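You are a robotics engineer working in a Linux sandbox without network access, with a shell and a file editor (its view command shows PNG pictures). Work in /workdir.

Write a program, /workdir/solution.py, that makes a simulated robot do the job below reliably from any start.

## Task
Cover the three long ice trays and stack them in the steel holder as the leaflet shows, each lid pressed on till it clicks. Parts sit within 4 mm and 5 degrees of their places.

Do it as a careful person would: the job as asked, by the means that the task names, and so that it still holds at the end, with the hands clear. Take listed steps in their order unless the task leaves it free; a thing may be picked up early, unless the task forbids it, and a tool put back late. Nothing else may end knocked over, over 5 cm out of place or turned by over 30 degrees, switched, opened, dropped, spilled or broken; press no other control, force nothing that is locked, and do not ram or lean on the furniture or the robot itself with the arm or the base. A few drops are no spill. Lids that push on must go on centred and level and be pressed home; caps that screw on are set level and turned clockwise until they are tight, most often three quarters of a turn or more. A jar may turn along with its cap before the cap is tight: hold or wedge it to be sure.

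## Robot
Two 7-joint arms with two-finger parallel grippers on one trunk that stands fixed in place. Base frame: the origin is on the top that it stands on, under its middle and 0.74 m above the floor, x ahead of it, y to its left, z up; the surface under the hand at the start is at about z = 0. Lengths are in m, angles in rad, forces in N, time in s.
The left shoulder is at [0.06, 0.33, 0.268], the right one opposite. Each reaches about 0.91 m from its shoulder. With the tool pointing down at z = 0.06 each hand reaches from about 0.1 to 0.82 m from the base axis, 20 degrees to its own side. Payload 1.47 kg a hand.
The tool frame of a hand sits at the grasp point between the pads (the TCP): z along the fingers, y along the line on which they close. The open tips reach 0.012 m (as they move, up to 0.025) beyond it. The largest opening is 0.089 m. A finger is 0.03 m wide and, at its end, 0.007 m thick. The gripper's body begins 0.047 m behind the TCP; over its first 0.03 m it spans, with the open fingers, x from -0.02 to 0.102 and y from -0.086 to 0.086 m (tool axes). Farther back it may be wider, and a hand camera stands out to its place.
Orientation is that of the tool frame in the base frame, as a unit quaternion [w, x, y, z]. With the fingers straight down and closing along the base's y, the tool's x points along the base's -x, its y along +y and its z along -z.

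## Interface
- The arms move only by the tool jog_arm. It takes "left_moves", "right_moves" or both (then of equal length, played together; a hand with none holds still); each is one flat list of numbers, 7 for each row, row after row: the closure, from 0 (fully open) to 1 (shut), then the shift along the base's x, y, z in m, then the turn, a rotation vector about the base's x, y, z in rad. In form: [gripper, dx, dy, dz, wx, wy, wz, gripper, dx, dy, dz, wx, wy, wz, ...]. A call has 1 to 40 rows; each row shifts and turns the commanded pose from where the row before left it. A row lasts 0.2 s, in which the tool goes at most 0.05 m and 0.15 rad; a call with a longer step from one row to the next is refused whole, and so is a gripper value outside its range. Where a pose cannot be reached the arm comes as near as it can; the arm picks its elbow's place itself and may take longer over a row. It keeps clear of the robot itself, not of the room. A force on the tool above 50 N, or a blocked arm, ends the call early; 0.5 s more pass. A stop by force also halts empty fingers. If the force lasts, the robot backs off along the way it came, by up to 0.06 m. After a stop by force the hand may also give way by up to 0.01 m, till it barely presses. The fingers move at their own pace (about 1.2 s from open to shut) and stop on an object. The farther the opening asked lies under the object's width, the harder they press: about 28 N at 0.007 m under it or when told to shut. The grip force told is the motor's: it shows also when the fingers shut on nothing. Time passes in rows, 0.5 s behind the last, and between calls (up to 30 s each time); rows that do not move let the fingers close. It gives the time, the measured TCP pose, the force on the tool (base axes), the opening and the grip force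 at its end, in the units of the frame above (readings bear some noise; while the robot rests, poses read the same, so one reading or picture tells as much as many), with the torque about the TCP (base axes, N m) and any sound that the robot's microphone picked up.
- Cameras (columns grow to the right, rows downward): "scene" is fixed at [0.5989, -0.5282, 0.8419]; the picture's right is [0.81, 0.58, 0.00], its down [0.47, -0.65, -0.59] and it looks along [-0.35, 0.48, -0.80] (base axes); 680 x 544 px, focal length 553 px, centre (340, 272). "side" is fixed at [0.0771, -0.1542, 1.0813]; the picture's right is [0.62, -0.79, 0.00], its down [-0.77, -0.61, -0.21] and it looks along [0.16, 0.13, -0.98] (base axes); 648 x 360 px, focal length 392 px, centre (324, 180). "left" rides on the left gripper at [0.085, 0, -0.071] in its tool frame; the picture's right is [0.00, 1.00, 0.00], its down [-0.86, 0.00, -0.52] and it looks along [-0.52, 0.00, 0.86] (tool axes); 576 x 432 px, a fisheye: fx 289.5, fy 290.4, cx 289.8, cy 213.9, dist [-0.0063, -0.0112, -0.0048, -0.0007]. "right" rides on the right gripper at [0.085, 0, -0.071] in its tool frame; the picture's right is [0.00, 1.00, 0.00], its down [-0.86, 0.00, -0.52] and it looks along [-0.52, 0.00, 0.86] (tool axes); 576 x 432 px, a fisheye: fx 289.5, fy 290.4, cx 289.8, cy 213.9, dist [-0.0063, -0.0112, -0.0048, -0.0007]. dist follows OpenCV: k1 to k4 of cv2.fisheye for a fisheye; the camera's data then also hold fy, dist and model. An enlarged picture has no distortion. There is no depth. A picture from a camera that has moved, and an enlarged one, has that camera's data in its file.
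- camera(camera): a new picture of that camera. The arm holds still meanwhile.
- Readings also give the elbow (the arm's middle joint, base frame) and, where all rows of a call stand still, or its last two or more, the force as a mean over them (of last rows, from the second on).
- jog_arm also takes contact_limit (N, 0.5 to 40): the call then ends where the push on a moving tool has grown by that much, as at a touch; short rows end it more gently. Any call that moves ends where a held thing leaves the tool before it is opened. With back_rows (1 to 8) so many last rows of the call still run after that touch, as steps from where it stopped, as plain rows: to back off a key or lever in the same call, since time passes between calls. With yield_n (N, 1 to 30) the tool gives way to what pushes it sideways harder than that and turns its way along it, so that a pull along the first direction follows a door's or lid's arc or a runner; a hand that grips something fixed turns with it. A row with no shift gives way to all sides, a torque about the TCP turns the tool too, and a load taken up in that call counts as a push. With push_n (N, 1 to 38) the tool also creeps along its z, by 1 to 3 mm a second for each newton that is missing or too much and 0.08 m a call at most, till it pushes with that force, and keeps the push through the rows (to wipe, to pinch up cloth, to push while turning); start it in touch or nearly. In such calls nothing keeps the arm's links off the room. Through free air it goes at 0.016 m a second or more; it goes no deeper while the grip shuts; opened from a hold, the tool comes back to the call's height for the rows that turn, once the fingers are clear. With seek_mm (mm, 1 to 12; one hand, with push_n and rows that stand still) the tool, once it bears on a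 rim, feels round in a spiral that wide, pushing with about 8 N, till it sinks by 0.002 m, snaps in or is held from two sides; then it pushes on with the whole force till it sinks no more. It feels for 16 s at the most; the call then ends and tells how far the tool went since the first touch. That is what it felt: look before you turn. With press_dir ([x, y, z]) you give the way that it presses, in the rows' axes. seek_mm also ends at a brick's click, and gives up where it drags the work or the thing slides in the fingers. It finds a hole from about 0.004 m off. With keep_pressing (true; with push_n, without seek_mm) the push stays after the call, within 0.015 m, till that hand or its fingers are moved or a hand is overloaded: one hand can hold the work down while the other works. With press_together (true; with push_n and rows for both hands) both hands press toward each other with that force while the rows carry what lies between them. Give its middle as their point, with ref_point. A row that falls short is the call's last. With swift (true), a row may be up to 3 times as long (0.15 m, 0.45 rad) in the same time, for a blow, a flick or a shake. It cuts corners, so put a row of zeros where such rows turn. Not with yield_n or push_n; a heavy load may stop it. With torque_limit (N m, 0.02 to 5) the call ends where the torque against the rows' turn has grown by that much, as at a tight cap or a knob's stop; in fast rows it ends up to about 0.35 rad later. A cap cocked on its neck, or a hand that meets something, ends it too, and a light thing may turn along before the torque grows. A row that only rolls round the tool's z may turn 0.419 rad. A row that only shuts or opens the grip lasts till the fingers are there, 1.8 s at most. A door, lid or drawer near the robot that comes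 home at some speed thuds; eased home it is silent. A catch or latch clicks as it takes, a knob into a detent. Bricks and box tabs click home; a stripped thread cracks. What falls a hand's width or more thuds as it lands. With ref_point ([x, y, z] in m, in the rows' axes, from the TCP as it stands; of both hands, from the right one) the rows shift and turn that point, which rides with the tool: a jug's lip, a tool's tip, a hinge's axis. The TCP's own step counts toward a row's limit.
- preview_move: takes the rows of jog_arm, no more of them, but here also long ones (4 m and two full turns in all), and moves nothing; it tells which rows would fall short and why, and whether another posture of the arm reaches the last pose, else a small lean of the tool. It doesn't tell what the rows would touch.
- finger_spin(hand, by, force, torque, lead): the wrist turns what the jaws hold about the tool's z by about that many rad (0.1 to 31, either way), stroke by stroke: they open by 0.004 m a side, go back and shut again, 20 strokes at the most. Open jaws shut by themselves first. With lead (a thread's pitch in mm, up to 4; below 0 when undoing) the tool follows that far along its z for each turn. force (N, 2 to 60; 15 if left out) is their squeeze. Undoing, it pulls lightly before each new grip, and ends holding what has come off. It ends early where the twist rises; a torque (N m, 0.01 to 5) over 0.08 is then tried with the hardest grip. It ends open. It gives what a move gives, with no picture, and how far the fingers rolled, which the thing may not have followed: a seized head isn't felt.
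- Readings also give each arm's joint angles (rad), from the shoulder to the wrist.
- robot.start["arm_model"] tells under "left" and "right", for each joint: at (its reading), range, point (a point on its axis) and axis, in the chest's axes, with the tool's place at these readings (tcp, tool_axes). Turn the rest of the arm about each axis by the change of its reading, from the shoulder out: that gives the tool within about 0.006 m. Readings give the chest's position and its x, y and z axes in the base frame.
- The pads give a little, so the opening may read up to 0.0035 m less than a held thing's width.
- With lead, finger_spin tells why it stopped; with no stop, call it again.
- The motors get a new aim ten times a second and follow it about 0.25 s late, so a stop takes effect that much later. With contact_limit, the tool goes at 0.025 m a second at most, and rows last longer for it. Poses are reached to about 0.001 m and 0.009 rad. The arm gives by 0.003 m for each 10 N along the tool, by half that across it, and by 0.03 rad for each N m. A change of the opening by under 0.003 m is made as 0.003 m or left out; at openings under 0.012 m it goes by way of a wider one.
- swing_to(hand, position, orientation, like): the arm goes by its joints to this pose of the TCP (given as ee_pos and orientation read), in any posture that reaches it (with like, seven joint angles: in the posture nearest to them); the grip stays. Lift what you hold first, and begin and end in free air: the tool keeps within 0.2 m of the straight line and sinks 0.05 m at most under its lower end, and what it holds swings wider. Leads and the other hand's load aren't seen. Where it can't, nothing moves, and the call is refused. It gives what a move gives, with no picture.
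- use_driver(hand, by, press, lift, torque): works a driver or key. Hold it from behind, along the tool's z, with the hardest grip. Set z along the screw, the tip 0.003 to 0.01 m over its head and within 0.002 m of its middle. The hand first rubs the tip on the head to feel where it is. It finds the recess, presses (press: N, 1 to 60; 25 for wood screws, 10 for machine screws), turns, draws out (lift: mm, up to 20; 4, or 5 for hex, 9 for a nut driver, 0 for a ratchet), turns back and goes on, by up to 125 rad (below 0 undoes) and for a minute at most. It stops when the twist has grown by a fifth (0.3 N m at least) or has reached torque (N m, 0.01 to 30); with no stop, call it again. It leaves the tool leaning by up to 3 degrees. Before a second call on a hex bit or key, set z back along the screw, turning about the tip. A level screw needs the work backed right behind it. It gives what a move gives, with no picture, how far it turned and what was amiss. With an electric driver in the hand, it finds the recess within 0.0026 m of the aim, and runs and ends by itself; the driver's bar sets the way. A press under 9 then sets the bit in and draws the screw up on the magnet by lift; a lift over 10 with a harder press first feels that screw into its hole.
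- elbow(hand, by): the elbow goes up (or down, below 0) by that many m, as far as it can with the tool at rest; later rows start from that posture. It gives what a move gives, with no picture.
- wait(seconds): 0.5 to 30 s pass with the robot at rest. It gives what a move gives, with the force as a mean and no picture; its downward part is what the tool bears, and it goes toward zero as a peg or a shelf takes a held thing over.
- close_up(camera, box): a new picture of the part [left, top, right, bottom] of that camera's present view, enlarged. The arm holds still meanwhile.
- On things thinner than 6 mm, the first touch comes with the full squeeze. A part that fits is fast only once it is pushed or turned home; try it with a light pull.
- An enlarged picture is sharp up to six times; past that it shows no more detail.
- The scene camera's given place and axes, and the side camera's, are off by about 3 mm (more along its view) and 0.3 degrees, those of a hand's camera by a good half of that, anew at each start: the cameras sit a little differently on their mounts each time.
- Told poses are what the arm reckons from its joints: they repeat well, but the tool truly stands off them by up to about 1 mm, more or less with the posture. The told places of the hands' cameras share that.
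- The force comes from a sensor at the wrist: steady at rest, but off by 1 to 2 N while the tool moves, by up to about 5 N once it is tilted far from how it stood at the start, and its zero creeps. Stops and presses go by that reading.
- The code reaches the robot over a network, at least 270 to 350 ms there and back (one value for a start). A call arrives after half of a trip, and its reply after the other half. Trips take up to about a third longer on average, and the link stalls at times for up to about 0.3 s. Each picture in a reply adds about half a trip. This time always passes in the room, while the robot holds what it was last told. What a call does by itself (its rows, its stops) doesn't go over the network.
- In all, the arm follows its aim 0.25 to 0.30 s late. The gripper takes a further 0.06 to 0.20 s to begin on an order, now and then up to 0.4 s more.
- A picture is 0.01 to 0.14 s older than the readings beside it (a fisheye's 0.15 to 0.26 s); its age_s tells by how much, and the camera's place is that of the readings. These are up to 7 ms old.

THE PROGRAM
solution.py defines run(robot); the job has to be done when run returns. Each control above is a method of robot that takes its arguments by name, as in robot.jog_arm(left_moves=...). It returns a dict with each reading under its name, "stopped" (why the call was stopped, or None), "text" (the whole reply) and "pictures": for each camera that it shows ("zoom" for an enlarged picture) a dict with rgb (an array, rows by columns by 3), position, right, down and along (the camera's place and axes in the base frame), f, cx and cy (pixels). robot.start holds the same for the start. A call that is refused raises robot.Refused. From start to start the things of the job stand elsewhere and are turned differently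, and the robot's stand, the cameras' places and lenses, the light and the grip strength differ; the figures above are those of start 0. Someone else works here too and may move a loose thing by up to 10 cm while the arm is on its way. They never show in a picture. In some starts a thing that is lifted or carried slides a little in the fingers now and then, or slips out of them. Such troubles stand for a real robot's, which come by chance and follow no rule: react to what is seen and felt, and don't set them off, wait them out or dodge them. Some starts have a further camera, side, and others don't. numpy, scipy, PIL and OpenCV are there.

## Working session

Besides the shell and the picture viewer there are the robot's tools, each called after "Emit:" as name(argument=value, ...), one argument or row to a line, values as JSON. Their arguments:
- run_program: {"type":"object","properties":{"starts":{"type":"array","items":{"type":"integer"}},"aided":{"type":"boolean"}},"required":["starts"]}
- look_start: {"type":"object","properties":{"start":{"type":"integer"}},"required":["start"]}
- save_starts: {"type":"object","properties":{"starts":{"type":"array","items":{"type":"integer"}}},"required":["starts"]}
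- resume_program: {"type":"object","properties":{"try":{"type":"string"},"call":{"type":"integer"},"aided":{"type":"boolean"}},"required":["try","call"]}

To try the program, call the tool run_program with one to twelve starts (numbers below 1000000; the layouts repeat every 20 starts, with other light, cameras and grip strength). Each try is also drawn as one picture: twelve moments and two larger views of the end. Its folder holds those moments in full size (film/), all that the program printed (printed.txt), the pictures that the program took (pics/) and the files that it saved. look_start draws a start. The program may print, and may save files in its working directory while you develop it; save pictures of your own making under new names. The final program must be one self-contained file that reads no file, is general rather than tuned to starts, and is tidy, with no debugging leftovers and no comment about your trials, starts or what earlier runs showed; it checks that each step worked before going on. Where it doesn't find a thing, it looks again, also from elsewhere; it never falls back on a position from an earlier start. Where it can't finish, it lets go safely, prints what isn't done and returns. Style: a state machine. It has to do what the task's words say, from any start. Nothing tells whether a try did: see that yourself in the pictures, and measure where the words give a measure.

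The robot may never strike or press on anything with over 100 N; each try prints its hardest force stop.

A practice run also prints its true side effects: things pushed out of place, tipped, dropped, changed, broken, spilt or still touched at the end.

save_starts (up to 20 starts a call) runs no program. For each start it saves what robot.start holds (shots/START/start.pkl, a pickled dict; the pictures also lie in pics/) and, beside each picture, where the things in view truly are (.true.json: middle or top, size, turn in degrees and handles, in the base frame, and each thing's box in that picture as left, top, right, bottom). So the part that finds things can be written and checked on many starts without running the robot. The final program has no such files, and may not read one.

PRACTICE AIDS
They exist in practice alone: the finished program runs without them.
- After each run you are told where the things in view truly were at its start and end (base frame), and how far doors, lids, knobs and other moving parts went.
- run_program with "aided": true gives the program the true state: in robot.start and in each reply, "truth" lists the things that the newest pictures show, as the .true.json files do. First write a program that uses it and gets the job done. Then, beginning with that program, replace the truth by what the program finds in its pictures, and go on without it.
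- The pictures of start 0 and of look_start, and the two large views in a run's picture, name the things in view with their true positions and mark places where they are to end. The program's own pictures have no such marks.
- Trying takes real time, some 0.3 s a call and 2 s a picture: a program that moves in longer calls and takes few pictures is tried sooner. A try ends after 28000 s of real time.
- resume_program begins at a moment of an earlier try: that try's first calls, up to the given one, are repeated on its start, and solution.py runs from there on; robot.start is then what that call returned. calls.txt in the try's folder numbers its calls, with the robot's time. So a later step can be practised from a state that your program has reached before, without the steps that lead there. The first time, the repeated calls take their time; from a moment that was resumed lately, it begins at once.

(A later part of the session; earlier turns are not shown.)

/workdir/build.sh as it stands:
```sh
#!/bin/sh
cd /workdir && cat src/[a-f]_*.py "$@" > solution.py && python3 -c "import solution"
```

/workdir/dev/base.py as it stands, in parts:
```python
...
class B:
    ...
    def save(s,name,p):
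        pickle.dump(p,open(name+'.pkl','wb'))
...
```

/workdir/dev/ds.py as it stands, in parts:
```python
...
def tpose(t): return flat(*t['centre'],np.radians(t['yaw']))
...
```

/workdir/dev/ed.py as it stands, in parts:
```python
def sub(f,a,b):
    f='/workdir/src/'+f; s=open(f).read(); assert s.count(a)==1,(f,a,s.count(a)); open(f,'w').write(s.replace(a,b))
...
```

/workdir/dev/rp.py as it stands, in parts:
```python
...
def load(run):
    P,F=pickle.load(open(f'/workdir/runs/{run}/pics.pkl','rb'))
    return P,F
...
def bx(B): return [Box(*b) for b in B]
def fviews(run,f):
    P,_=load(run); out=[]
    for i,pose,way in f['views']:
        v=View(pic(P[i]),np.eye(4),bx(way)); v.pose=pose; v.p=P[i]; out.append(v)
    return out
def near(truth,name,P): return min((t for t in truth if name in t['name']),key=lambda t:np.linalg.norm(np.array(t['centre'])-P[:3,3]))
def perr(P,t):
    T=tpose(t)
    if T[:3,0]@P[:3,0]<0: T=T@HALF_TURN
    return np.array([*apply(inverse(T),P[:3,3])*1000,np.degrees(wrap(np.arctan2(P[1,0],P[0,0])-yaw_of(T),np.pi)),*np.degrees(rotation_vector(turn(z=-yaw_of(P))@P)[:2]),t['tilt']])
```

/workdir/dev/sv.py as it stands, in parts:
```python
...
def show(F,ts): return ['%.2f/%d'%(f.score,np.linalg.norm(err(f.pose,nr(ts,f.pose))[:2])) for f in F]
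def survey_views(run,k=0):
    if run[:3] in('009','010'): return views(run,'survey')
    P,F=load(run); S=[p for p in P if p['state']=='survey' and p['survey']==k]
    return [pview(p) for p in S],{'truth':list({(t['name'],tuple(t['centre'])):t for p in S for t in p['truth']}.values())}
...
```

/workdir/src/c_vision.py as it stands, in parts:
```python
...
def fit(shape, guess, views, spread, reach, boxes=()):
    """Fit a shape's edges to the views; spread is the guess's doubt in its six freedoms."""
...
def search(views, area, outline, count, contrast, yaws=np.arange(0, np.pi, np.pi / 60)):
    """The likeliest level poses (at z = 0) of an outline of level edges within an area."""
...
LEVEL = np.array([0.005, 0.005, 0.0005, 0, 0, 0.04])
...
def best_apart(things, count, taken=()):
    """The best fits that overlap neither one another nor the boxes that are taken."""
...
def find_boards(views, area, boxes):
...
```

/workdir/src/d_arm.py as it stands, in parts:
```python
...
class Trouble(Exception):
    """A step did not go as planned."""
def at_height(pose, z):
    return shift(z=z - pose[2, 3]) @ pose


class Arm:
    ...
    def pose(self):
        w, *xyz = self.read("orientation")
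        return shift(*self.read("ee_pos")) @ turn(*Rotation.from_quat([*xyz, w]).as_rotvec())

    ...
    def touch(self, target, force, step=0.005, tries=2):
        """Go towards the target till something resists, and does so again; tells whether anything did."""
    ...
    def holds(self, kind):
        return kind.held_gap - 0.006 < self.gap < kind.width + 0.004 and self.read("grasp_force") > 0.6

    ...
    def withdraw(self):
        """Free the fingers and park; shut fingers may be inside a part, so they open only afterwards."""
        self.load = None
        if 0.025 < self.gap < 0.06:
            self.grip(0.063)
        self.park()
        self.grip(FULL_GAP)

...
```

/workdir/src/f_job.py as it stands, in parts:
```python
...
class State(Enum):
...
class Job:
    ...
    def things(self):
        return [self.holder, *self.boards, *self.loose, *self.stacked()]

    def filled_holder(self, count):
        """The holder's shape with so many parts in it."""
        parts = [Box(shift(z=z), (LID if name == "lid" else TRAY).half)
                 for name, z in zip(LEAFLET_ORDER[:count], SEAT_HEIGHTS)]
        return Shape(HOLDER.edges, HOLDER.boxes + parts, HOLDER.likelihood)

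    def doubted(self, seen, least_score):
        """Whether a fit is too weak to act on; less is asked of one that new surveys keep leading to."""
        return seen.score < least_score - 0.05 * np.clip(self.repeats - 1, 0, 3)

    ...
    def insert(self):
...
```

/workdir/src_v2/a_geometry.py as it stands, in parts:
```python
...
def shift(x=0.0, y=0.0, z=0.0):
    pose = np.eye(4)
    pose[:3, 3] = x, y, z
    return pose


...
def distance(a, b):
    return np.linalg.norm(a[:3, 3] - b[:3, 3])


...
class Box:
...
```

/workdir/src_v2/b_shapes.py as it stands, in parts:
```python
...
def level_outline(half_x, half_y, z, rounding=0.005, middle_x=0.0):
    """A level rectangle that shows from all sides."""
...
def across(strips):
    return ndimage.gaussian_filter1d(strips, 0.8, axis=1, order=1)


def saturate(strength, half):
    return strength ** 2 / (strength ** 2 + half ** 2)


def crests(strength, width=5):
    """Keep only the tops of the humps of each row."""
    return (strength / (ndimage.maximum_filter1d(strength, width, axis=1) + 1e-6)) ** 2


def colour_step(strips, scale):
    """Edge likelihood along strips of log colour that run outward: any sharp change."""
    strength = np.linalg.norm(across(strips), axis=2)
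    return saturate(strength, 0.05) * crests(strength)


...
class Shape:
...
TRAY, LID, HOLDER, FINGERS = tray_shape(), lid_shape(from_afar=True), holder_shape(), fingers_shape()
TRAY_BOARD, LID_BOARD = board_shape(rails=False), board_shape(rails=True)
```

```bash
cd /workdir; cat src/f_job.py; cat dev/hook.py dev/inject.py dev/sum.sh
```

```text
# ------------------------------------------------------------------ the job

LEAFLET_ORDER = ("black tray", "lid", "red tray", "lid", "teal tray", "lid")
SEAT_HEIGHTS = (0.028, 0.0465, 0.0705, 0.089, 0.113, 0.1315)
WORK_AREA = ((0.04, -0.64), (0.64, 0.64))
VIEWPOINTS = (((0.3, 0.42, 0.36, 0.4), (0.48, 0.34, 0.35, 0.4), (0.46, 0.06, 0.34, 0.1), (0.22, 0.08, 0.34, 0.1)),
              ((0.28, 0.3, 0.38, 0.2), (0.44, 0.44, 0.36, 0.3), (0.42, 0.14, 0.36, 0.1), (0.3, 0.02, 0.34, 0.0)))
MOST_SETBACKS = 14


class State(Enum):
    PREPARE = auto()
    SURVEY = auto()
    PLAN = auto()
    SIGHT_HOLDER = auto()
    APPROACH = auto()
    PICK = auto()
    CARRY = auto()
    INSERT = auto()
    SET_DOWN = auto()
    CHECK_TRAY = auto()
    CENTRE_TRAY = auto()
    PRESS_LID = auto()
    ADVANCE = auto()
    RETAKE_LID = auto()
    SEARCH_HOLDER = auto()
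    SET_ASIDE = auto()
    RECOVER = auto()
    GIVE_UP = auto()
    END = auto()


def surroundings(thing, margin):
    """Corners of the space round a thing, to aim a picture at."""
    corners = np.concatenate([box.corners() for box in thing.shape.boxes])
    extra = (margin, margin, 0)
    return apply(thing.pose, Box.between(corners.min(0) - extra, corners.max(0) + extra).corners())


class Job:
    """Each state is the method of the same name, and gives the state that follows."""

    def __init__(self, robot):
        self.robot = robot
        self.arms = [Arm(robot, "left"), Arm(robot, "right")]
        self.holder, self.boards, self.loose = None, [], []
        self.stack = []          # the finished parts, posed in the holder's frame
        self.grasp = None
        self.hold = None         # the tool's pose in the frame of the part that it holds
        self.goal = None         # the tool's pose with that part on its seat
        self.astray = False      # whether the wanted part may have got into the holder unfinished
        self.failed_grasps = []
        self.surveys = self.setbacks = self.repeats = self.retakes = 0

    def run(self):
        state = State.PREPARE
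        while state is not State.END:
            try:
                state = getattr(self, state.name.lower())()
            except (Trouble, self.robot.Refused) as trouble:
                print(f"{state.name.lower()}: {trouble}")
                self.setbacks += 1
                self.repeats += 1
                state = State.RECOVER if self.setbacks < MOST_SETBACKS else State.GIVE_UP

    # what is known

    @property
    def undone(self):
        return LEAFLET_ORDER[len(self.stack):]

    @property
    def wanted(self):
        return self.undone[0]

    @property
    def kind(self):
        return LIDS if self.wanted == "lid" else TRAYS

    @property
    def seat(self):
        """Where the wanted part belongs: a lid right on its tray, a tray near the holder's middle."""
        x, y, *_, yaw = move_between(shift(), self.stack[-1].pose) if self.stack else np.zeros(6)
        share = 1 if self.kind is LIDS else 0.5
        return at_height(self.holder.pose @ flat(share * x, share * y, 0, share * yaw), SEAT_HEIGHTS[len(self.stack)])

    def stacked(self):
        return [Thing(part.shape, self.holder.pose @ part.pose) for part in self.stack]

    def things(self):
        return [self.holder, *self.boards, *self.loose, *self.stacked()]

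    def filled_holder(self, count):
        """The holder's shape with so many parts in it."""
        parts = [Box(shift(z=z), (LID if name == "lid" else TRAY).half)
                 for name, z in zip(LEAFLET_ORDER[:count], SEAT_HEIGHTS)]
        return Shape(HOLDER.edges, HOLDER.boxes + parts, HOLDER.likelihood)

    def doubted(self, seen, least_score):
        """Whether a fit is too weak to act on; less is asked of one that new surveys keep leading to."""
        return seen.score < least_score - 0.05 * np.clip(self.repeats - 1, 0, 3)

    # measuring

    def scan(self, arm, viewpoints):
        """Views of this arm's side of the table; the slanting ones show the clear lids."""
        self.arm, views = arm, []
        for viewpoint in viewpoints:
            target = arm.viewpoint(*viewpoint)
            if not arm.can_follow([target]):
                continue
            arm.move(target)
            for x, y in itertools.product((0.21, 0.45), (0.13, 0.43)):
                tile = Box(shift(x, arm.side * y, 0.02), np.array([0.14, 0.16, 0]))
                if unit(apply(inverse(target @ CAMERA @ LENS), tile.pose[:3, 3]))[2] > 0.6:
                    views.append(arm.look(tile.corners()))
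        arm.park()
        return views

    def look_at_load(self):
        """The held part as it should lie in the fingers, and a view of it."""
        part = Thing(self.kind.shape(self.arm.gap), self.arm.pose @ inverse(self.hold))
        return part, self.arm.look(surroundings(part, 0.015))

    def measure_hold(self):
        part, view = self.look_at_load()
        seen = fit_held(part.shape, part.pose, view, self.arm.pose @ shift(z=0.018))
        if self.doubted(seen, 0.65):
            raise Trouble(f"the {self.wanted} does not show in the hand as it should")
        self.hold = inverse(seen.pose) @ self.arm.pose

    def measure_holder(self, count):
        """Look down into the holder with the empty hand; gives the view."""
        view = self.arm.look(surroundings(self.holder, 0.005))
        seen = fit(self.filled_holder(count), self.holder.pose, [view], LEVEL / 2, 0.007)
        if self.doubted(seen, 0.45):
            raise Trouble("the holder is not where it was")
        self.holder.pose = at_height(seen.pose, 0)
        return view

    def measure_tray(self, index, view):
        """The pose, in the holder's frame, of the tray that should be on this seat."""
        seat = self.holder.pose @ shift(z=SEAT_HEIGHTS[index])
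        seen = fit(TRAY, seat, [view], np.array([0.003, 0.003, 0.001, 0.02, 0.02, 0.02]), 0.008, self.holder.boxes())
        if self.doubted(seen, 0.6):
            raise Trouble(f"the {LEAFLET_ORDER[index]} is not in the holder as it should be")
        return inverse(self.holder.pose) @ seen.pose

    # handling

    def choose_grasp(self, parts):
        things = [self.holder, *self.boards, *self.loose]
        grasp = plan_grasp(self.arms, parts, self.kind, things, self.holder, self.seat, self.failed_grasps)
        if grasp is None:
            raise Trouble(f"there is no way to take the {self.wanted}")
        self.grasp, self.arm, self.hold = grasp, grasp.arm, grasp.hold
        self.goal = way_to_put(self.arm, self.seat, self.hold, self.kind, self.holder.boxes())
        self.arm.grip(grasp.opening)

    def take(self, tool):
        """Go down round the wanted part and grip it."""
        if self.arm.touch(tool, 4) and distance(self.arm.pose, tool) > 0.003:
            raise Trouble("the fingers met something")
        self.arm.grip(self.kind.squeeze)
        if not self.arm.holds(self.kind):
            raise Trouble(f"the fingers missed the {self.wanted}")
        self.arm.load, self.astray = self.kind, True

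    def count_retake(self):
        self.retakes += 1
        if self.retakes % 4 == 0:
            raise Trouble(f"the {self.wanted} does not go onto its seat")

    def report_bare_tray(self):
        self.astray = False
        raise Trouble("there is no lid on the tray")

    def let_go(self):
        self.arm.grip(self.kind.width + OPENINGS[1])

    def lay_down(self):
        """Lower the held part on a slant, so that it comes to lie flat even if its longer end hangs."""
        self.arm.rise(step=0.01)
        tool = free_spot(self.arm, (self.hold, self.grasp.hold), self.kind, self.things(), self.boards)
        if tool is None:
            tool = self.grasp.part.pose @ self.grasp.hold
        overhang = np.clip(3 * inverse(self.grasp.hold)[0, 3], -0.05, 0.05)
        self.arm.move(at_height(tool @ shift(x=overhang), TRAVEL_HEIGHT))
        self.arm.touch(shift(z=0.015) @ tool, 4)
        self.arm.touch(shift(z=-0.001) @ tool, 4, step=0.0015, tries=1)
        self.let_go()
        self.astray = False

    # states

    def prepare(self):
        for arm in self.arms:
            arm.park()
        for arm in self.arms:
            for viewpoint in VIEWPOINTS[1]:
                if arm.calibrate():
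                    break
                arm.move(arm.viewpoint(*viewpoint))
            arm.park()
        return State.SURVEY

    def survey(self):
        viewpoints = VIEWPOINTS[self.surveys % 2]
        self.surveys += 1
        views = [view for arm in self.arms for view in self.scan(arm, viewpoints)]
        found = find_holder(views, WORK_AREA, self.filled_holder(len(self.stack)))
        if not found or found[0].score < 0.45:
            raise Trouble("the holder is not to be seen")
        self.holder = Thing(HOLDER, at_height(found[0].pose, 0))
        solid = boxes_of([self.holder, *self.stacked()])
        trays = [tray for tray in find_trays(views, WORK_AREA, 0.026, solid) if tray.score > 0.45]
        trays = best_apart(trays, 3 - (len(self.stack) + 1) // 2, solid)
        solid += boxes_of(trays)
        lids = [lid for lid in find_lids(views, WORK_AREA, 0.018, solid) if lid.score > 0.48]
        self.loose = trays + best_apart(lids, 3 - len(self.stack) // 2, solid)
        self.boards = [board for board in find_boards(views, WORK_AREA, solid) if board.score > 0.5]
        missing = self.kind is LIDS or self.wanted not in [part.name for part in self.loose]
        return State.SEARCH_HOLDER if missing and self.astray else State.PLAN

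    def plan(self):
        parts = [part for part in self.loose if part.name == self.wanted]
        if not parts:
            raise Trouble(f"no {self.wanted} is to be seen")
        self.choose_grasp(parts)
        return State.SIGHT_HOLDER if self.grasp.direct else State.APPROACH

    def sight_holder(self):
        """Measure the seat with the hand that will put the part in, standing as it will then."""
        self.arm.move(at_height(self.goal, TRAVEL_HEIGHT))
        view = self.measure_holder(len(self.stack))
        if self.kind is LIDS:
            self.stack[-1].pose = self.measure_tray(len(self.stack) - 1, view)
        return State.APPROACH

    def approach(self):
        part = self.grasp.part
        ready = part.pose @ self.hold @ STAND_OFF
        self.arm.move(at_height(ready, max(TRAVEL_HEIGHT, ready[2, 3])))
        if self.arm.touch(ready, 6):
            raise Trouble("something is in the hand's way")
        view = self.arm.look(surroundings(part, 0.025))
        seen = fit(self.kind.shape(), part.pose, [view], np.array([0.004, 0.004, 0.0003, 0.005, 0.005, 0.02]), 0.01,
                   self.holder.boxes())
        if self.doubted(seen, 0.43 if self.kind is LIDS else 0.7):
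            raise Trouble(f"the {self.wanted} is not where it was")
        part.pose = seen.pose
        return State.PICK

    def pick(self):
        tool = self.grasp.part.pose @ self.hold
        self.failed_grasps.append(tool)
        self.arm.move(tool @ shift(z=-0.05), within=0.001)
        self.take(tool)
        self.loose.remove(self.grasp.part)
        self.arm.rise()
        self.failed_grasps.pop()
        return State.CARRY if self.grasp.direct else State.SET_ASIDE

    def carry(self):
        """Bring the part over the holder, and see on the way that the holder still stands there."""
        over = at_height(self.goal, TRAVEL_HEIGHT)
        beside = min((over @ shift(y=y) for y in (0.08, -0.08)), key=lambda each: distance(each, self.arm.pose))
        self.arm.move(beside)
        view = self.arm.look(surroundings(self.holder, 0.005))
        view.in_the_way += placed(beside @ inverse(self.hold), self.kind.shape(self.arm.gap + 0.004).boxes)
        if self.doubted(fit(self.filled_holder(len(self.stack)), self.holder.pose, [view], LEVEL / 4, 0.004), 0.34):
            raise Trouble("the holder is not where it was")
        self.measure_hold()
        goal = way_to_put(self.arm, self.seat, self.hold, self.kind, self.holder.boxes())
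        if goal is None or not self.arm.can_follow([at_height(goal, TRAVEL_HEIGHT), goal]):
            raise Trouble(f"the {self.wanted} has shifted too far in the fingers")
        self.goal = goal
        height = max(TRAVEL_HEIGHT, goal[2, 3] - self.seat[2, 3] + self.kind.shape().half[2] + 0.15)
        self.arm.move(at_height(shift(*(beside - over)[:3, 3]) @ goal, height))
        self.arm.move(at_height(goal, height), within=0.0005)
        return State.INSERT

    def insert(self):
        part, view = self.look_at_load()
        if self.retakes < 2 and Probes(part.shape, part.pose, [view], 0.003).score() < 0.5:
            self.count_retake()
            return State.CARRY
        self.arm.heard_click = False
        self.arm.touch(shift(z=0.016) @ self.goal, 5, tries=5)
        if self.arm.pose[2, 3] - self.goal[2, 3] > 0.02:
            raise Trouble(f"the {self.wanted} did not go down into the holder")
        return State.SET_DOWN

    def set_down(self):
        self.arm.move(at_height(self.goal, max(self.arm.pose[2, 3], self.goal[2, 3] + 0.006)), within=0.0004)
        if not self.arm.touch(shift(z=-0.008) @ self.goal, 4, step=0.0015, tries=5):
            raise Trouble(f"the {self.wanted} came to rest on nothing")
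        self.let_go()
        return State.PRESS_LID if self.kind is LIDS else State.CHECK_TRAY

    def check_tray(self):
        level = len(self.stack)
        self.arm.rise()
        pose = self.measure_tray(level, self.measure_holder(level + 1))
        x, y, z, *turns = np.abs(move_between(shift(z=SEAT_HEIGHTS[level]), pose))
        miss = max(np.hypot(x, y), z, 0.08 * max(turns))
        if miss < (0.0015 if self.retakes < 2 else 0.003):
            self.stack.append(Thing(TRAY, pose))
            return State.ADVANCE
        stands = self.holder.pose @ flat(*pose[:2, 3], SEAT_HEIGHTS[level], yaw_of(pose))
        self.hold = inverse(stands) @ self.goal
        return State.CENTRE_TRAY

    def centre_tray(self):
        """Take the tray again as it was let go, to shift it by what it is off."""
        self.count_retake()
        self.take(self.goal)
        self.goal = self.seat @ self.hold
        return State.SET_DOWN

    def press_lid(self):
        """Feel for the lid's middle with the fingertips; press harder and harder till it clicks."""
        gap = 0.02
        hold = shift(z=0.004 + tip_reach(gap)) @ FINGERS_DOWN
        tool = min((self.seat @ flip @ hold for flip in (shift(), HALF_TURN)),
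                   key=lambda each: np.linalg.norm(move_between(self.arm.pose, each)))
        self.arm.move(at_height(self.arm.pose, max(self.arm.pose[2, 3], tool[2, 3] + 0.03)), step=0.01)
        self.arm.grip(gap)
        self.arm.move(at_height(tool, self.arm.pose[2, 3]), within=0.001)
        if not self.arm.touch(shift(z=0.014) @ tool, 3):
            self.arm.touch(shift(z=-0.005) @ tool, 3, step=0.0015)
        height = self.arm.pose[2, 3] - tool[2, 3]
        if height < -0.002:
            self.report_bare_tray()
        if height < 0.004 and self.arm.press_till_click():
            self.stack.append(Thing(LID, inverse(self.holder.pose) @ self.seat))
            return State.ADVANCE
        self.hold = self.grasp.hold
        self.goal = way_to_put(self.arm, shift(z=height) @ self.seat, self.hold, self.kind, [])
        return State.RETAKE_LID

    def retake_lid(self):
        """Lift a lid that does not go home out of the holder, to put it in anew."""
        self.count_retake()
        self.arm.rise()
        self.arm.grip(self.kind.width + OPENINGS[0])
        self.arm.move(at_height(self.goal, TRAVEL_HEIGHT))
        self.take(self.goal)
        if abs(self.arm.gap - TRAYS.held_gap) < 0.003:
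            self.let_go()
            self.report_bare_tray()
        self.arm.rise(step=0.01)
        return State.CARRY

    def advance(self):
        self.astray, self.failed_grasps, self.repeats, self.retakes = False, [], 0, 0
        self.arm.park()
        if self.undone:
            return State.PLAN
        print("All three trays are covered and stacked.")
        return State.END

    def search_holder(self):
        """A part that is nowhere on the table may lie in the holder."""
        self.choose_grasp([Thing(self.kind.shape(), shift(z=0.003) @ self.seat)])
        self.arm.move(at_height(self.goal, TRAVEL_HEIGHT))
        if self.kind is TRAYS:
            return State.CHECK_TRAY
        self.measure_holder(len(self.stack) + 1)
        self.arm.heard_click = False
        return State.PRESS_LID

    def set_aside(self):
        """Lay the held part down, to take it anew in a better way."""
        self.lay_down()
        return State.RECOVER

    def recover(self):
        if self.arm.load and self.arm.holds(self.arm.load):
            return State.SET_ASIDE
        self.arm.withdraw()
        return State.SURVEY if self.undone else State.ADVANCE

    def give_up(self):
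        steps = [self.lay_down] if self.arm.load and self.arm.holds(self.arm.load) else []
        for step in (*steps, *(arm.withdraw for arm in self.arms)):
            try:
                step()
            except (Trouble, self.robot.Refused) as trouble:
                print(f"give_up: {trouble}")
        print("Not done:", ", ".join(self.undone))
        return State.END


def run(robot):
    Job(robot).run()


# ---- dev logging
import pickle,sys,traceback,time as _time
np.set_printoptions(suppress=True,linewidth=200,precision=1)
class Dev: truth=[]; pics=[]; state=''; t=0; job=None; calls=0; known={}
def _tp(t): return flat(*t['centre'],np.radians(t['yaw']))
def _err(P,name):
    c=[t for t in Dev.truth if name in t['name']]
    if not c: return ''
    t=min(c,key=lambda t:distance(_tp(t),P)); T=_tp(t)
    if T[:3,0]@P[:3,0]<0: T=T@HALF_TURN
    return np.array([*apply(inverse(T),P[:3,3])*1000,np.degrees(wrap(np.arctan2(P[1,0],P[0,0])-yaw_of(T),np.pi)),np.degrees(tilt_of(P)),t['tilt']])
class Spy:
    def __init__(s,r): s.r=r; s.start=r.start; s.Refused=r.Refused
    def __getattr__(s,n):
        def f(**k):
            r=getattr(s.r,n)(**k); Dev.calls+=1; Dev.t=r.get('time_s',Dev.t)
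            if r.get('truth'): Dev.truth=r['truth']
            if n=='close_up':
                a=[a for a in Dev.job.arms if a.name==k['camera']][0]; p=dict(r['pictures']['zoom'])
                p['rgb']=cv2.imencode('.jpg',p['rgb'],[1,95])[1]
                p.update(truth=r.get('truth',[]),tool=a.pose,gap=a.gap,hand=a.name,mount=a.mount,state=Dev.state,level=len(Dev.job.stack),call=Dev.calls,survey=Dev.job.surveys-1); Dev.pics.append(p)
            if n=='preview_move' and 'every row is in reach' not in r['text']: print('     preview',len(list(k.values())[0])//7,r['text'][:260].replace('\n',' '))
            if n=='jog_arm':
                h='left' if 'left_moves' in k else 'right'
                if r['stopped'] or r.get('heard') or 'push_n' in k:
                    g=Dev.job.goal; o='' if g is None or Dev.state not in('insert','set_down','press_lid') else ((r[h+'_ee_pos']-g[:3,3])@turn(z=yaw_of(g))[:3,:3])*1000
                    print('     jog',{a:b for a,b in k.items() if 'moves' not in a},(r['stopped'] or '')[11:62],'| heard',r.get('heard'),'z %.4f'%r[h+'_ee_pos'][2],o,'F',np.array(r[h+'_ft_force']),r[h+'_finger_gap'],r[h+'_grasp_force'])
            return r
        return f
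_fit=fit
def fit(shape,guess,views,spread,reach,boxes=()):
    r=_fit(shape,guess,views,spread,reach,boxes); who=sys._getframe(1).f_code.co_name
    if Dev.state not in('survey',) and not who.startswith(('<','find')):
        n={dark_line:'milky',dark_step:'ice tray',colour_step:'holder'}[shape.likelihood]
        print('     fit',who,'%.2f'%r.score,'moved',move_between(guess,r.pose)*[1e3,1e3,1e3,57.3,57.3,57.3],'ERR',_err(r.pose@shift(z=.065*(n=='holder')),n) if shape is not FINGERS else '')
        if shape is not FINGERS: Dev.fits.append(dict(who=who,name=n,edges=shape.edges,own=_bx(shape.boxes),width=shape.half[1]*2,guess=guess,views=[(v.index,v.pose,_bx(v.in_the_way)) for v in views],spread=spread,reach=reach,boxes=_bx(boxes),truth=Dev.truth,level=len(Dev.job.stack)))
    return r
_bx=lambda B:[(b.pose,b.half) for b in B]
Dev.fits=[]; _vi=View.__init__
def _vinit(s,*a): _vi(s,*a); s.index=len(Dev.pics)-1
View.__init__=_vinit
def _wrap(n):
    f=getattr(Job,n)
    def g(s):
        Dev.state=n; print(f'[{Dev.t:.0f}s call {Dev.calls}] {n} {len(s.stack)}')
        try: return f(s)
        finally:
            if n=='survey':
                Dev.truth=list({(t['name'],tuple(t['centre'])):t for p in Dev.pics if p['state']==n and p['survey']==Dev.pics[-1]['survey'] for t in p['truth']}.values())
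                for t in [s.holder,*s.loose,*s.boards]:
                    if t: print('     ',t.name,'%.2f'%t.score,t.pose[:3,3]*1000,_err(t.pose@shift(z=.065*(t is s.holder)),'holder' if t is s.holder else 'milky' if t.name=='lid' else t.name[:3]+'' if t.name else 'board'))
                if s.surveys>1: print('      TRUTH',[(t['name'][5:10],t['centre'],t['yaw'],t['tilt']) for t in Dev.truth if 'long' in t['name'] or 'holder' in t['name']])
            if n=='plan' and s.grasp: h=s.grasp.hold; print('     grasp',s.arm.name,'off',apply(h,[0,0,.024])*1000*-np.sign(h[0,0]),'lean %.2f'%np.arcsin(h[2,0]),'open %.3f'%s.grasp.opening,s.grasp.direct,'strain %.2f'%s.arm.strain(s.grasp.part.pose@h))
    setattr(Job,n,g)
for _s in State:
    if hasattr(Job,_s.name.lower()): _wrap(_s.name.lower())
def run(robot):
    Dev.job=Job(Spy(robot)); t0=_time.process_time()
    try: Dev.job.run()
    except Exception: traceback.print_exc(file=sys.stdout)
    finally:
        try:
            T=Dev.job.robot.camera(camera='scene').get('truth') or []
            H=[_tp(t) for t in T if 'holder' in t['name']]
            print('FINAL',[(*(apply(inverse(H[0]),t['centre'])[:2]*1000).round(1).tolist(),round(t['centre'][2]*1000),round(np.degrees(wrap(np.radians(t['yaw'])-yaw_of(H[0]),np.pi))),t['tilt']) for t in sorted(T,key=lambda t:t['centre'][2]) if 'long' in t['name']])
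        except Exception: pass
        pickle.dump((Dev.pics,Dev.fits),open('pics.pkl','wb')); print('RESULT',len(Dev.job.stack),'setbacks',Dev.job.setbacks,'cpu',round(_time.process_time()-t0)); print(' '*3000)
MOST_SETBACKS=6


# ---- dev: drop parts on the way, to practise the recovery
_spy=Spy.__getattr__
class Inj: rng=None; left=3; rows=None
def _ga(s,n):
    f=_spy(s,n)
    if n!='jog_arm': return f
    def g(**k):
        j=Dev.job; a=j.arm
        if Inj.rng is None: Inj.rng=np.random.default_rng(int(s.start['pictures']['left']['rgb'].sum())+SEED)
        if not a.load or Dev.state not in('pick','carry'): Inj.rows=None; return f(**k)
        if Inj.rows is None: Inj.rows=Inj.rng.integers(*SPAN) if Inj.left and Inj.rng.random()<CHANCE else 999
        key=a.name+'_moves'; R=np.array(k[key]).reshape(-1,7)
        if Inj.rows<len(R):
            R[Inj.rows:,0]=1-0.062/0.089; k[key]=R.ravel().tolist(); Inj.left-=1; Inj.rows=999
            r=f(**k); r2=s.wait(seconds=1.0); T=s.camera(camera='scene').get('truth') or []
            print('inject:',j.wanted,Dev.state,[(t['centre'],t['tilt']) for t in T if 'long' in t['name'] and j.wanted[:3] in t['name']])
            return {**r,**{q:v for q,v in r2.items() if q.startswith(a.name)}}
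        Inj.rows-=len(R); return f(**k)
    return g
Spy.__getattr__=_ga
MOST_SETBACKS=7; SEED=0; CHANCE=0.6; SPAN=(4,24)
#!/bin/sh
for d in /workdir/runs/$1_start*; do echo "== $(basename $d) $(grep RESULT $d/printed.txt) $(grep FINAL $d/printed.txt)"; grep -n -E "^[a-z_]+: |Traceback|Error|passed its|set_aside|centre_tray|Not done|thud" $d/printed.txt | cut -c1-170 | head -${2:-8}; done
```

```bash
cd /workdir; ls dev runs | head -150 | tr '\n' ' '; echo; cat dev/ho.py dev/ed.py dev/rp.py; cat dev/sv.py
```

```text
dev: ap.py base.py cal.py dlib.py ds.py e1.py e2.py e3.py e4.py e5.py e6.py e7.py ed.py fs.py ho.py hook.py hs.py inject.py mh.py rp.py sum.sh sv.py sv2.py x1.py x2.py x3.py  runs: 002_start0 003_start0 004_start0 005_start0 006_start26 006_start28 007_start28 008_start28 009_start20 009_start21 009_start22 009_start23 009_start24 009_start25 009_start26 009_start27 009_start28 009_start29 010_start30 010_start31 010_start32 010_start33 010_start34 010_start35 010_start36 010_start37 011_start0 011_start27 012_start0 013_start0 014_start27 015_start27 016_start20 016_start21 016_start22 016_start23 016_start24 016_start25 017_start20 017_start21 017_start22 017_start23 017_start24 017_start25 018_start26 018_start27 018_start28 018_start29 018_start30 018_start31 018_start32 018_start33 019_start26 019_start27 019_start28 019_start29 019_start30 019_start31 019_start32 019_start33 019_start34 019_start35 019_start36 019_start37 020_start22 020_start30 020_start38 020_start39 020_start40 020_start41 020_start42 020_start43 020_start44 020_start45 
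import sys; sys.path.insert(0,'/workdir/dev')
from rp import *
from multiprocessing import Pool
cv2.setNumThreads(1)
def mk(h,w=0):
    def f(strips,scale):
        s=np.linalg.norm(across(np.exp(strips/2)),axis=2)
        if w: return saturate(s,w*np.median(s,axis=1,keepdims=True)+h)*crests(s)
        return saturate(s,h)*crests(s)
    return f
VAR={'s.35':(mk(.35),.003,.00025),'s.35z':(mk(.35),.003,.001),'m2':(mk(.15,2),.003,.00025),'m2z':(mk(.15,2),.003,.001),'m4z':(mk(.05,4),.003,.001),'oldz':(colour_step,.003,.001)}
def one(run):
    out=[]; rng=np.random.default_rng(1)
    for i,f in enumerate(load(run)[1]):
        if f['who'] not in('measure_holder',): continue
        V=fviews(run,f); t=near(f['truth'],'holder',f['guess']); n=len(HOLDER.boxes)
        if np.linalg.norm(np.array(t['centre'][:2])-f['guess'][:2,3])>0.008: continue
        an=rng.uniform(0,6.28) if i%2 else rng.choice([0,np.pi]); d=rng.uniform(.015,.08)
        for name,(lk,inf,zs) in VAR.items():
            f['spread']=f['spread'].copy(); f['spread'][2]=zs
            sh=Shape(HOLDER.edges,HOLDER.boxes+[Box(b.pose,b.half+(0,inf,0)) for b in bx(f['own'])[n:]],lk)
            r=fit(sh,f['guess'],V,f['spread'],f['reach']); e=perr(r.pose@shift(z=.065),t)
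            fs=fit(sh,f['guess']@shift(d*np.cos(an),d*np.sin(an)),V,f['spread'],f['reach']).score
            sg=np.sign(apply(inverse(r.pose),V[0].pose[:3,3])[0])
            out.append((name,f['who'],len(f['own'])-n,r.score,fs,e[0]*sg,e[1]*sg,e[3]))
    load.cache_clear(); return out
if __name__=='__main__':
    with Pool(2) as p: R=sum(p.map(one,[d.split('/')[-1] for a in sys.argv[1:] for d in sorted(glob.glob(f'/workdir/runs/{a}*'))]),[])
    for who,cs in (('measure_holder',range(5)),('measure_holder',(5,6))):
      for name in VAR:
        A=np.array([r[3:] for r in R if r[2] in cs and r[0]==name and r[1]==who]); print(who,cs,name,len(A),np.percentile(A[:,0],[0,5,50]),'false',np.percentile(A[:,1],[50,90,100]),A[:,2:].mean(0),A[:,2:].std(0),(np.abs(A[:,2:4])>1.9).sum(0))
def sub(f,a,b):
    f='/workdir/src/'+f; s=open(f).read(); assert s.count(a)==1,(f,a,s.count(a)); open(f,'w').write(s.replace(a,b))
def between(f,a,b,new):
    f='/workdir/src/'+f; s=open(f).read(); i=s.index(a); j=s.index(b,i) if b else len(s); open(f,'w').write(s[:i]+new+s[j:])
import pickle,glob,sys,functools,time
sys.path.insert(0,'/workdir'); sys.path.insert(0,'/workdir/dev')
from ds import *
@functools.lru_cache(8)
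def load(run):
    P,F=pickle.load(open(f'/workdir/runs/{run}/pics.pkl','rb'))
    return P,F
def pic(p):
    if p['rgb'].ndim<3: p['rgb']=cv2.imdecode(p['rgb'],1)
    return p
def pview(p): return mkview(pic(p),p['mount'])
def bx(B): return [Box(*b) for b in B]
def fviews(run,f):
    P,_=load(run); out=[]
    for i,pose,way in f['views']:
        v=View(pic(P[i]),np.eye(4),bx(way)); v.pose=pose; v.p=P[i]; out.append(v)
    return out
def near(truth,name,P): return min((t for t in truth if name in t['name']),key=lambda t:np.linalg.norm(np.array(t['centre'])-P[:3,3]))
def perr(P,t):
    T=tpose(t)
    if T[:3,0]@P[:3,0]<0: T=T@HALF_TURN
    return np.array([*apply(inverse(T),P[:3,3])*1000,np.degrees(wrap(np.arctan2(P[1,0],P[0,0])-yaw_of(T),np.pi)),*np.degrees(rotation_vector(turn(z=-yaw_of(P))@P)[:2]),t['tilt']])
import sys; sys.path.insert(0,'/workdir/dev')
from rp import *
from multiprocessing import Pool
cv2.setNumThreads(1)
def nr(ts,P): return min(ts,key=lambda t:distance(tpose(t),P))
def show(F,ts): return ['%.2f/%d'%(f.score,np.linalg.norm(err(f.pose,nr(ts,f.pose))[:2])) for f in F]
def survey_views(run,k=0):
    if run[:3] in('009','010'): return views(run,'survey')
    P,F=load(run); S=[p for p in P if p['state']=='survey' and p['survey']==k]
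    return [pview(p) for p in S],{'truth':list({(t['name'],tuple(t['centre'])):t for p in S for t in p['truth']}.values())}
def one(run):
    V,T=survey_views(run); t0=time.time()
    A=((0.04,-0.64),(0.64,0.64))
    H=find_holder(V,A,HOLDER); hb=boxes_of(H)
    TR=best_apart(find_trays(V,A,0.026,hb),4,hb)
    L=best_apart(find_lids(V,A,0.018,hb+boxes_of(TR[:3])),5,hb+boxes_of(TR[:3]))
    return ' '.join([run,*show(H,things(T,'holder')),'T',*show(TR,things(T,'ice tray')),'L',*show(L,things(T,'milky')),'z',*['%.1f'%err(f.pose,nr(things(T,'milky'),f.pose))[2] for f in L[:3]],'tilt',*['%.1f'%err(f.pose,nr(things(T,'milky'),f.pose))[4] for f in L[:3]],str(round(time.time()-t0))])
if __name__=='__main__':
    runs=[d.split('/')[-1] for a in sys.argv[1:] for d in sorted(glob.glob(f'/workdir/runs/{a}*'))]
    with Pool(3) as p:
        for r in p.imap(one,runs): print(r)
```

```bash
cd /workdir; cp -r src src_v3; nproc; cd dev; cat > sb.py <<'E'
import sys; sys.path.insert(0,'/workdir/dev')
from sv import *
def mk(h):
    def f(strips,scale):
        s=np.linalg.norm(across(np.exp(strips/2)),axis=2)
        return saturate(s,h)*crests(s)
    return f
def one(run):
    V,T=survey_views(run); A=((0.04,-0.64),(0.64,0.64)); o=[run]
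    solid=[Box(tpose(t),np.array(t['size'])/2) for t in T['truth'] if 'long' in t['name'] or 'holder' in t['name']]
    for lk in (colour_step,mk(.3),mk(.4)):
        for s in (HOLDER,LID_BOARD,TRAY_BOARD): s.likelihood=lk
        outline = np.concatenate([level_outline(0.102, 0.045, 0.006), HOLDER.edges[HOLDER.edges["middle"][:, 2] > 0.129]])
        H=best_apart([fit(HOLDER,g,V,LEVEL,.012) for g in search(V,A,outline,6,.03)],2)
        B=find_boards(V,A,solid)
        o+=['|',*show(H,things(T,'holder')),*show(B,things(T,'board'))]
    load.cache_clear(); return ' '.join(o)
if __name__=='__main__':
    runs=[d.split('/')[-1] for a in sys.argv[1:] for d in sorted(glob.glob(f'/workdir/runs/{a}*'))]
    with Pool(3) as p:
        for r in p.imap(one,runs): print(r)
E
python3 sb.py 020 019 2>&1 | tail -30
```

```text
2
020_start22 | 0.70/0 0.36/269 0.69/3 0.67/4 | 0.68/0 0.30/269 0.68/4 0.74/4 | 0.65/0 0.27/269 0.65/1 0.64/4
020_start30 | 0.65/0 0.35/238 0.78/1 0.77/4 | 0.64/0 0.31/283 0.76/4 0.75/2 | 0.62/0 0.28/286 0.75/1 0.72/4
020_start38 | 0.64/0 0.38/275 0.78/3 0.73/2 | 0.60/0 0.36/276 0.73/3 0.70/3 | 0.58/0 0.34/276 0.68/2 0.64/3
020_start39 | 0.56/1 0.27/267 0.76/3 0.76/3 | 0.56/1 0.23/307 0.75/3 0.76/3 | 0.54/1 0.19/216 0.70/3 0.72/3
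020_start40 | 0.65/2 0.41/284 0.74/2 0.74/3 | 0.61/1 0.36/284 0.75/2 0.72/3 | 0.59/1 0.32/284 0.76/1 0.71/2
020_start41 | 0.69/1 0.30/258 0.76/2 0.84/2 | 0.65/1 0.27/224 0.76/3 0.71/5 | 0.63/1 0.23/304 0.73/3 0.70/0
020_start42 | 0.69/1 0.36/269 0.75/3 0.67/3 | 0.67/1 0.32/276 0.74/1 0.80/5 | 0.64/1 0.27/276 0.70/1 0.76/5
020_start43 | 0.74/1 0.33/254 0.70/5 0.86/1 | 0.72/1 0.33/264 0.67/5 0.70/1 | 0.68/1 0.31/264 0.64/1 0.61/5
020_start44 | 0.65/1 0.38/245 0.76/2 0.82/3 | 0.63/1 0.34/247 0.75/2 0.81/3 | 0.61/1 0.29/245 0.72/2 0.80/3
020_start45 | 0.66/2 0.36/320 0.70/1 0.67/4 | 0.65/2 0.36/320 0.73/1 0.70/3 | 0.63/2 0.33/320 0.69/1 0.68/3
019_start26 | 0.67/1 0.30/271 0.72/2 0.69/5 | 0.66/1 0.30/339 0.70/2 0.66/1 | 0.63/1 0.27/339 0.65/2 0.60/6
019_start27 | 0.64/1 0.39/293 0.77/1 0.76/3 | 0.64/1 0.38/293 0.75/1 0.73/3 | 0.61/1 0.36/293 0.71/1 0.70/3
019_start28 | 0.69/0 0.35/315 0.77/3 0.75/1 | 0.66/0 0.31/316 0.76/3 0.73/0 | 0.61/0 0.28/316 0.72/3 0.71/0
019_start29 | 0.55/0 0.36/243 0.79/1 0.66/4 | 0.59/0 0.30/243 0.79/1 0.68/4 | 0.53/0 0.26/243 0.78/1 0.64/4
019_start30 | 0.65/0 0.34/283 0.78/4 0.75/2 | 0.64/0 0.32/283 0.76/4 0.74/1 | 0.61/0 0.28/286 0.74/1 0.74/3
019_start31 | 0.71/0 0.39/270 0.76/2 0.74/3 | 0.71/0 0.35/270 0.72/2 0.71/2 | 0.68/0 0.32/269 0.70/2 0.71/1
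019_start32 | 0.70/0 0.35/229 0.78/4 0.73/2 | 0.69/0 0.28/232 0.78/1 0.72/2 | 0.67/0 0.26/231 0.76/1 0.70/2
019_start33 | 0.47/1 0.31/222 0.74/3 0.75/2 | 0.46/1 0.29/222 0.74/0 0.74/2 | 0.44/1 0.26/222 0.72/0 0.69/2
019_start34 | 0.70/1 0.29/338 0.81/2 0.70/3 | 0.69/0 0.27/338 0.78/2 0.71/3 | 0.65/0 0.26/354 0.76/1 0.67/3
019_start35 | 0.59/0 0.32/281 0.77/2 0.79/2 | 0.63/1 0.32/281 0.75/0 0.75/2 | 0.61/1 0.29/281 0.74/0 0.71/2
019_start36 | 0.69/2 0.32/294 0.81/2 0.78/2 | 0.66/2 0.28/259 0.81/2 0.76/2 | 0.64/2 0.24/258 0.79/2 0.72/2
019_start37 | 0.70/0 0.32/245 0.73/0 0.71/3 | 0.68/0 0.29/240 0.72/0 0.67/4 | 0.66/0 0.24/245 0.71/1 0.80/2
```

```bash
cd /workdir/dev; python3 - <<'E'
from ed import *
sub('b_shapes.py','''    strength = np.linalg.norm(across(strips), axis=2)
    return saturate(strength, 0.05) * crests(strength)''','''    strength = np.linalg.norm(across(np.exp(strips / 2)), axis=2)
    return saturate(strength, 0.35) * crests(strength)''')
sub('f_job.py','''(LID if name == "lid" else TRAY).half)
''','''(LID if name == "lid" else TRAY).half + (0, 0.003, 0))
''')
E
cd ..; ./build.sh dev/hook.py; cd dev; head -20 ds.py; cat > ho2.py <<'E'
import sys; sys.path.insert(0,'/workdir/dev')
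from rp import *
from multiprocessing import Pool
cv2.setNumThreads(1)
def one(run):
    out=[]
    for i,f in enumerate(load(run)[1]):
        if f['who'] not in('measure_holder',): continue
        V=fviews(run,f); t=near(f['truth'],'holder',f['guess']); n=len(HOLDER.boxes)
        if np.linalg.norm(np.array(t['centre'][:2])-f['guess'][:2,3])>0.008: continue
        sh=Shape(HOLDER.edges,HOLDER.boxes+[Box(b.pose,b.half+(0,.003,0)) for b in bx(f['own'])[n:]],colour_step)
        g=perr(f['guess']@shift(z=.065),t); row=[V[0].p['state']=='sight_holder',len(f['own'])-n,0,*g[[0,1,3]]]
        for sp,re in ((LEVEL/2,.007),(LEVEL/4,.003),(LEVEL/8,.002)):
            r=fit(sh,f['guess'],V,sp,re); e=perr(r.pose@shift(z=.065),t); row+=[r.score,*e[[0,1,3]]]
        out.append(row)
    load.cache_clear(); return out
if __name__=='__main__':
    with Pool(2) as p: R=np.array(sum(p.map(one,[d.split('/')[-1] for a in sys.argv[1:] for d in sorted(glob.glob(f'/workdir/runs/{a}*'))]),[]))
    np.save('/tmp/ho2.npy',R)
    for s in (1,0):
        A=R[R[:,0]==s]; G,W,T1,T2=[A[:,2+4*i:6+4*i] for i in range(4)]
        rep=lambda n,X: print(s,n,len(X),np.percentile(X[:,0],[0,5,50]).round(2).tolist(),X[:,1:].std(0).round(2).tolist(),(np.abs(X[:,1:3])>1.9).sum(0),np.abs(X[:,1:3]).max(0))
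        rep('guess',G);rep('wide',W);rep('t1',T1);rep('t2',T2)
        for n,T in(('t1',T1),('t2',T2)):
            for m in(.03,.08): rep(f'{n}+{m}',np.where((W[:,0]>T[:,0]+m)[:,None],W,T))
E
python3 ho2.py 020 019
```

```text
import pickle,glob,sys,functools,time
sys.path.insert(0,'/workdir')
from mont import mont
@functools.lru_cache(4)
def data(d): return pickle.load(open(glob.glob(f'/workdir/runs/{d}/data.pkl')[-1],'rb'))
for f in ('a_geometry','b_shapes','c_vision'): exec(open(f'/workdir/src/{f}.py').read())
np.set_printoptions(suppress=True,linewidth=200,precision=2)
def tpose(t): return flat(*t['centre'],np.radians(t['yaw']))
def things(p,n): return [t for t in p['truth'] if n in t['name']]
def mkview(p,mount=None): return View(p,np.eye(4) if mount is None else p['tool']@mount@inverse(p['tool']),[Box(b.pose,b.half+0.001) for b in placed(p['tool'],hand_boxes(p['gap'])[:-1])])
def draw(v,ths,boxes=(),k=1):
    im=cv2.resize(v.rgb[...,::-1],None,fx=k,fy=k,interpolation=cv2.INTER_CUBIC).copy()
    for t in ths:
        P=Probes(t.shape,t.pose,[v],0.003,boxes)
        if not len(P.sides): continue
        s=P.support(np.zeros(len(P.sides)),0.001)
        for u,q in zip(v.project(P.points),s): cv2.circle(im,tuple((((u+0.5)*k-0.5)*16).astype(int)),24,(0,255,0) if q>0.4 else (255,0,255),-1,cv2.LINE_AA,4)
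        cv2.putText(im,f'{t.score:.2f}',tuple((v.project(t.pose[:3,3])*k).astype(int)),0,0.5,(0,255,255),1)
    return im
def err(P,t):
1 guess 143 [0.0, 0.0, 0.0] [0.98, 0.71, 0.28] [7 2] [3.62 2.31]
1 wide 143 [0.3, 0.59, 0.78] [1.07, 0.62, 0.26] [5 1] [6.65 2.37]
1 t1 143 [0.41, 0.59, 0.77] [0.8, 0.61, 0.26] [1 1] [2.91 2.38]
1 t2 143 [0.42, 0.55, 0.75] [0.79, 0.63, 0.28] [4 1] [2.74 2.24]
1 t1+0.03 143 [0.41, 0.59, 0.77] [0.8, 0.61, 0.26] [1 1] [2.91 2.38]
1 t1+0.08 143 [0.41, 0.59, 0.77] [0.8, 0.61, 0.26] [1 1] [2.91 2.38]
1 t2+0.03 143 [0.42, 0.57, 0.78] [0.82, 0.6, 0.25] [3 1] [3.09 2.24]
1 t2+0.08 143 [0.42, 0.57, 0.76] [0.79, 0.59, 0.25] [3 1] [3.09 2.24]
0 guess 88 [0.0, 0.0, 0.0] [0.69, 0.79, 0.31] [0 3] [1.76 2.65]
0 wide 88 [0.45, 0.59, 0.81] [0.62, 0.61, 0.24] [0 1] [1.42 2.51]
0 t1 88 [0.45, 0.59, 0.8] [0.61, 0.61, 0.24] [0 1] [1.42 2.46]
0 t2 88 [0.44, 0.58, 0.79] [0.62, 0.79, 0.3] [0 3] [1.42 2.7 ]
0 t1+0.03 88 [0.45, 0.59, 0.8] [0.61, 0.61, 0.24] [0 1] [1.42 2.46]
0 t1+0.08 88 [0.45, 0.59, 0.8] [0.61, 0.61, 0.24] [0 1] [1.42 2.46]
0 t2+0.03 88 [0.44, 0.58, 0.8] [0.62, 0.62, 0.25] [0 1] [1.42 2.51]
0 t2+0.08 88 [0.44, 0.58, 0.8] [0.62, 0.61, 0.25] [0 1] [1.42 2.7 ]
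```

```bash
cd /workdir; ls runs/020_start45; grep -rl "not set down" runs/*/*.txt runs/*/*.json 2>/dev/null | head; grep -h -B3 "slipped out" runs/0{16,17,19,20}_*/printed.txt | cut -c1-200 | head -70; grep -c inject runs/01[678]*/printed.txt | tr '\n' ' '
```

```text
calls.txt
film
film.png
pics
pics.pkl
printed.txt
solution.py
     fit carry 0.68 moved [-0.4 -1.9 -0.  -0.  -0.   0.2] ERR [-0.6 -1.5 -0.   0.7  0.   0. ]
[171s call 101] insert 1
     fit measure_hold 0.83 moved [-1.8  1.6 -7.5 -0.1  0.   0.1] ERR [-2.   0.5 -1.   0.5  0.3  1. ]
insert: the part slipped out of the fingers
--
     fit approach 0.81 moved [-0.5 -0.9 -0.  -0.   0.   0.1] ERR [-1.9 -0.  -0.5  0.   6.6  8. ]
[595s call 365] pick 5
[604s call 369] carry 5
carry: the part slipped out of the fingers
--
     fit approach 0.74 moved [ 0.3 -0.  -0.1 -0.   0.1 -0.1] ERR [ 1.1  0.3 -0.9  0.4  0.5  0. ]
[295s call 166] pick 3
     jog {}  | heard thud z 0.1992  F [0. 0. 0.] 0.0367 0.0
pick: the part slipped out of the fingers
--
     fit approach 0.63 moved [ 2.4  0.4 -0.1  0.   0.1 -0.9] ERR [-0.1  0.6 -0.1 -0.5 14.9 14. ]
[447s call 252] pick 5
     jog {'contact_limit': 4} row 10 (right hand): the force on the tool changed  | heard None z 0.0313  F [-0.5  0.   1.1] 0.0736 0.5
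pick: the part slipped out of the fingers
--
     preview 5 right hand would fall short: row 3 (row 3: the arm is stretched; short by 0.01 m and 0.0 rad; another posture of the arm reaches the last pose)
     preview 4 right hand would fall short: row 2 (row 2: the arm is stretched; short by 0.007 m and 0.0 rad; another posture of the arm reaches the last pose)
     jog {} row 10 (right hand): the held thing left the tool;  | heard thud z 0.1999  F [-0.5  0.9 -0.4] 0.0378 0.0
set_aside: the part slipped out of the fingers
runs/016_start20/printed.txt:0 runs/016_start21/printed.txt:0 runs/016_start22/printed.txt:0 runs/016_start23/printed.txt:0 runs/016_start24/printed.txt:0 runs/016_start25/printed.txt:0 runs/017_start20/printed.txt:0 runs/017_start21/printed.txt:0 runs/017_start22/printed.txt:0 runs/017_start23/printed.txt:0 runs/017_start24/printed.txt:0 runs/017_start25/printed.txt:0 runs/018_start26/printed.txt:3 runs/018_start27/printed.txt:3 runs/018_start28/printed.txt:1 runs/018_start29/printed.txt:2 runs/018_start30/printed.txt:3 runs/018_start31/printed.txt:1 runs/018_start32/printed.txt:1 runs/018_start33/printed.txt:1 
```

```bash
cd /workdir/dev; python3 - <<'E'
from ed import *
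sub('f_job.py','''        seen = fit(self.filled_holder(count), self.holder.pose, [view], LEVEL / 2, 0.007)
        if self.doubted(seen, 0.45):''','''        near, far = (fit(self.filled_holder(count), self.holder.pose, [view], LEVEL * share, reach)
                     for share, reach in ((0.25, 0.003), (0.5, 0.007)))
        seen = far if far.score > near.score + 0.08 else near
        if self.doubted(seen, 0.4):''')
sub('f_job.py','found[0].score < 0.45','found[0].score < 0.4')
sub('f_job.py','LEVEL / 4, 0.004), 0.34)','LEVEL / 4, 0.004), 0.32)')
sub('f_job.py','''        self.arm.touch(shift(z=0.016) @ self.goal, 5, tries=5)
        if self.arm.pose[2, 3] - self.goal[2, 3] > 0.02:
            raise Trouble(f"the {self.wanted} did not go down into the holder")
        return State.SET_DOWN
''','''        for force in (5, 9):
            self.arm.touch(shift(z=0.016) @ self.goal, force, tries=4)
            if self.arm.pose[2, 3] - self.goal[2, 3] < 0.02:
                return State.SET_DOWN
        raise Trouble(f"the {self.wanted} did not go down into the holder")
''')
sub('f_job.py','''        if self.arm.load and self.arm.holds(self.arm.load):
            return State.SET_ASIDE
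        self.arm.withdraw()
''','''        if self.arm.load:
            if self.arm.holds(self.arm.load):
                return State.SET_ASIDE
            self.astray = distance(at_height(self.arm.pose, 0), self.holder.pose) < 0.2
        self.arm.withdraw()
''')
E
cd ..; ./build.sh dev/hook.py
```

```text
(no output)
```

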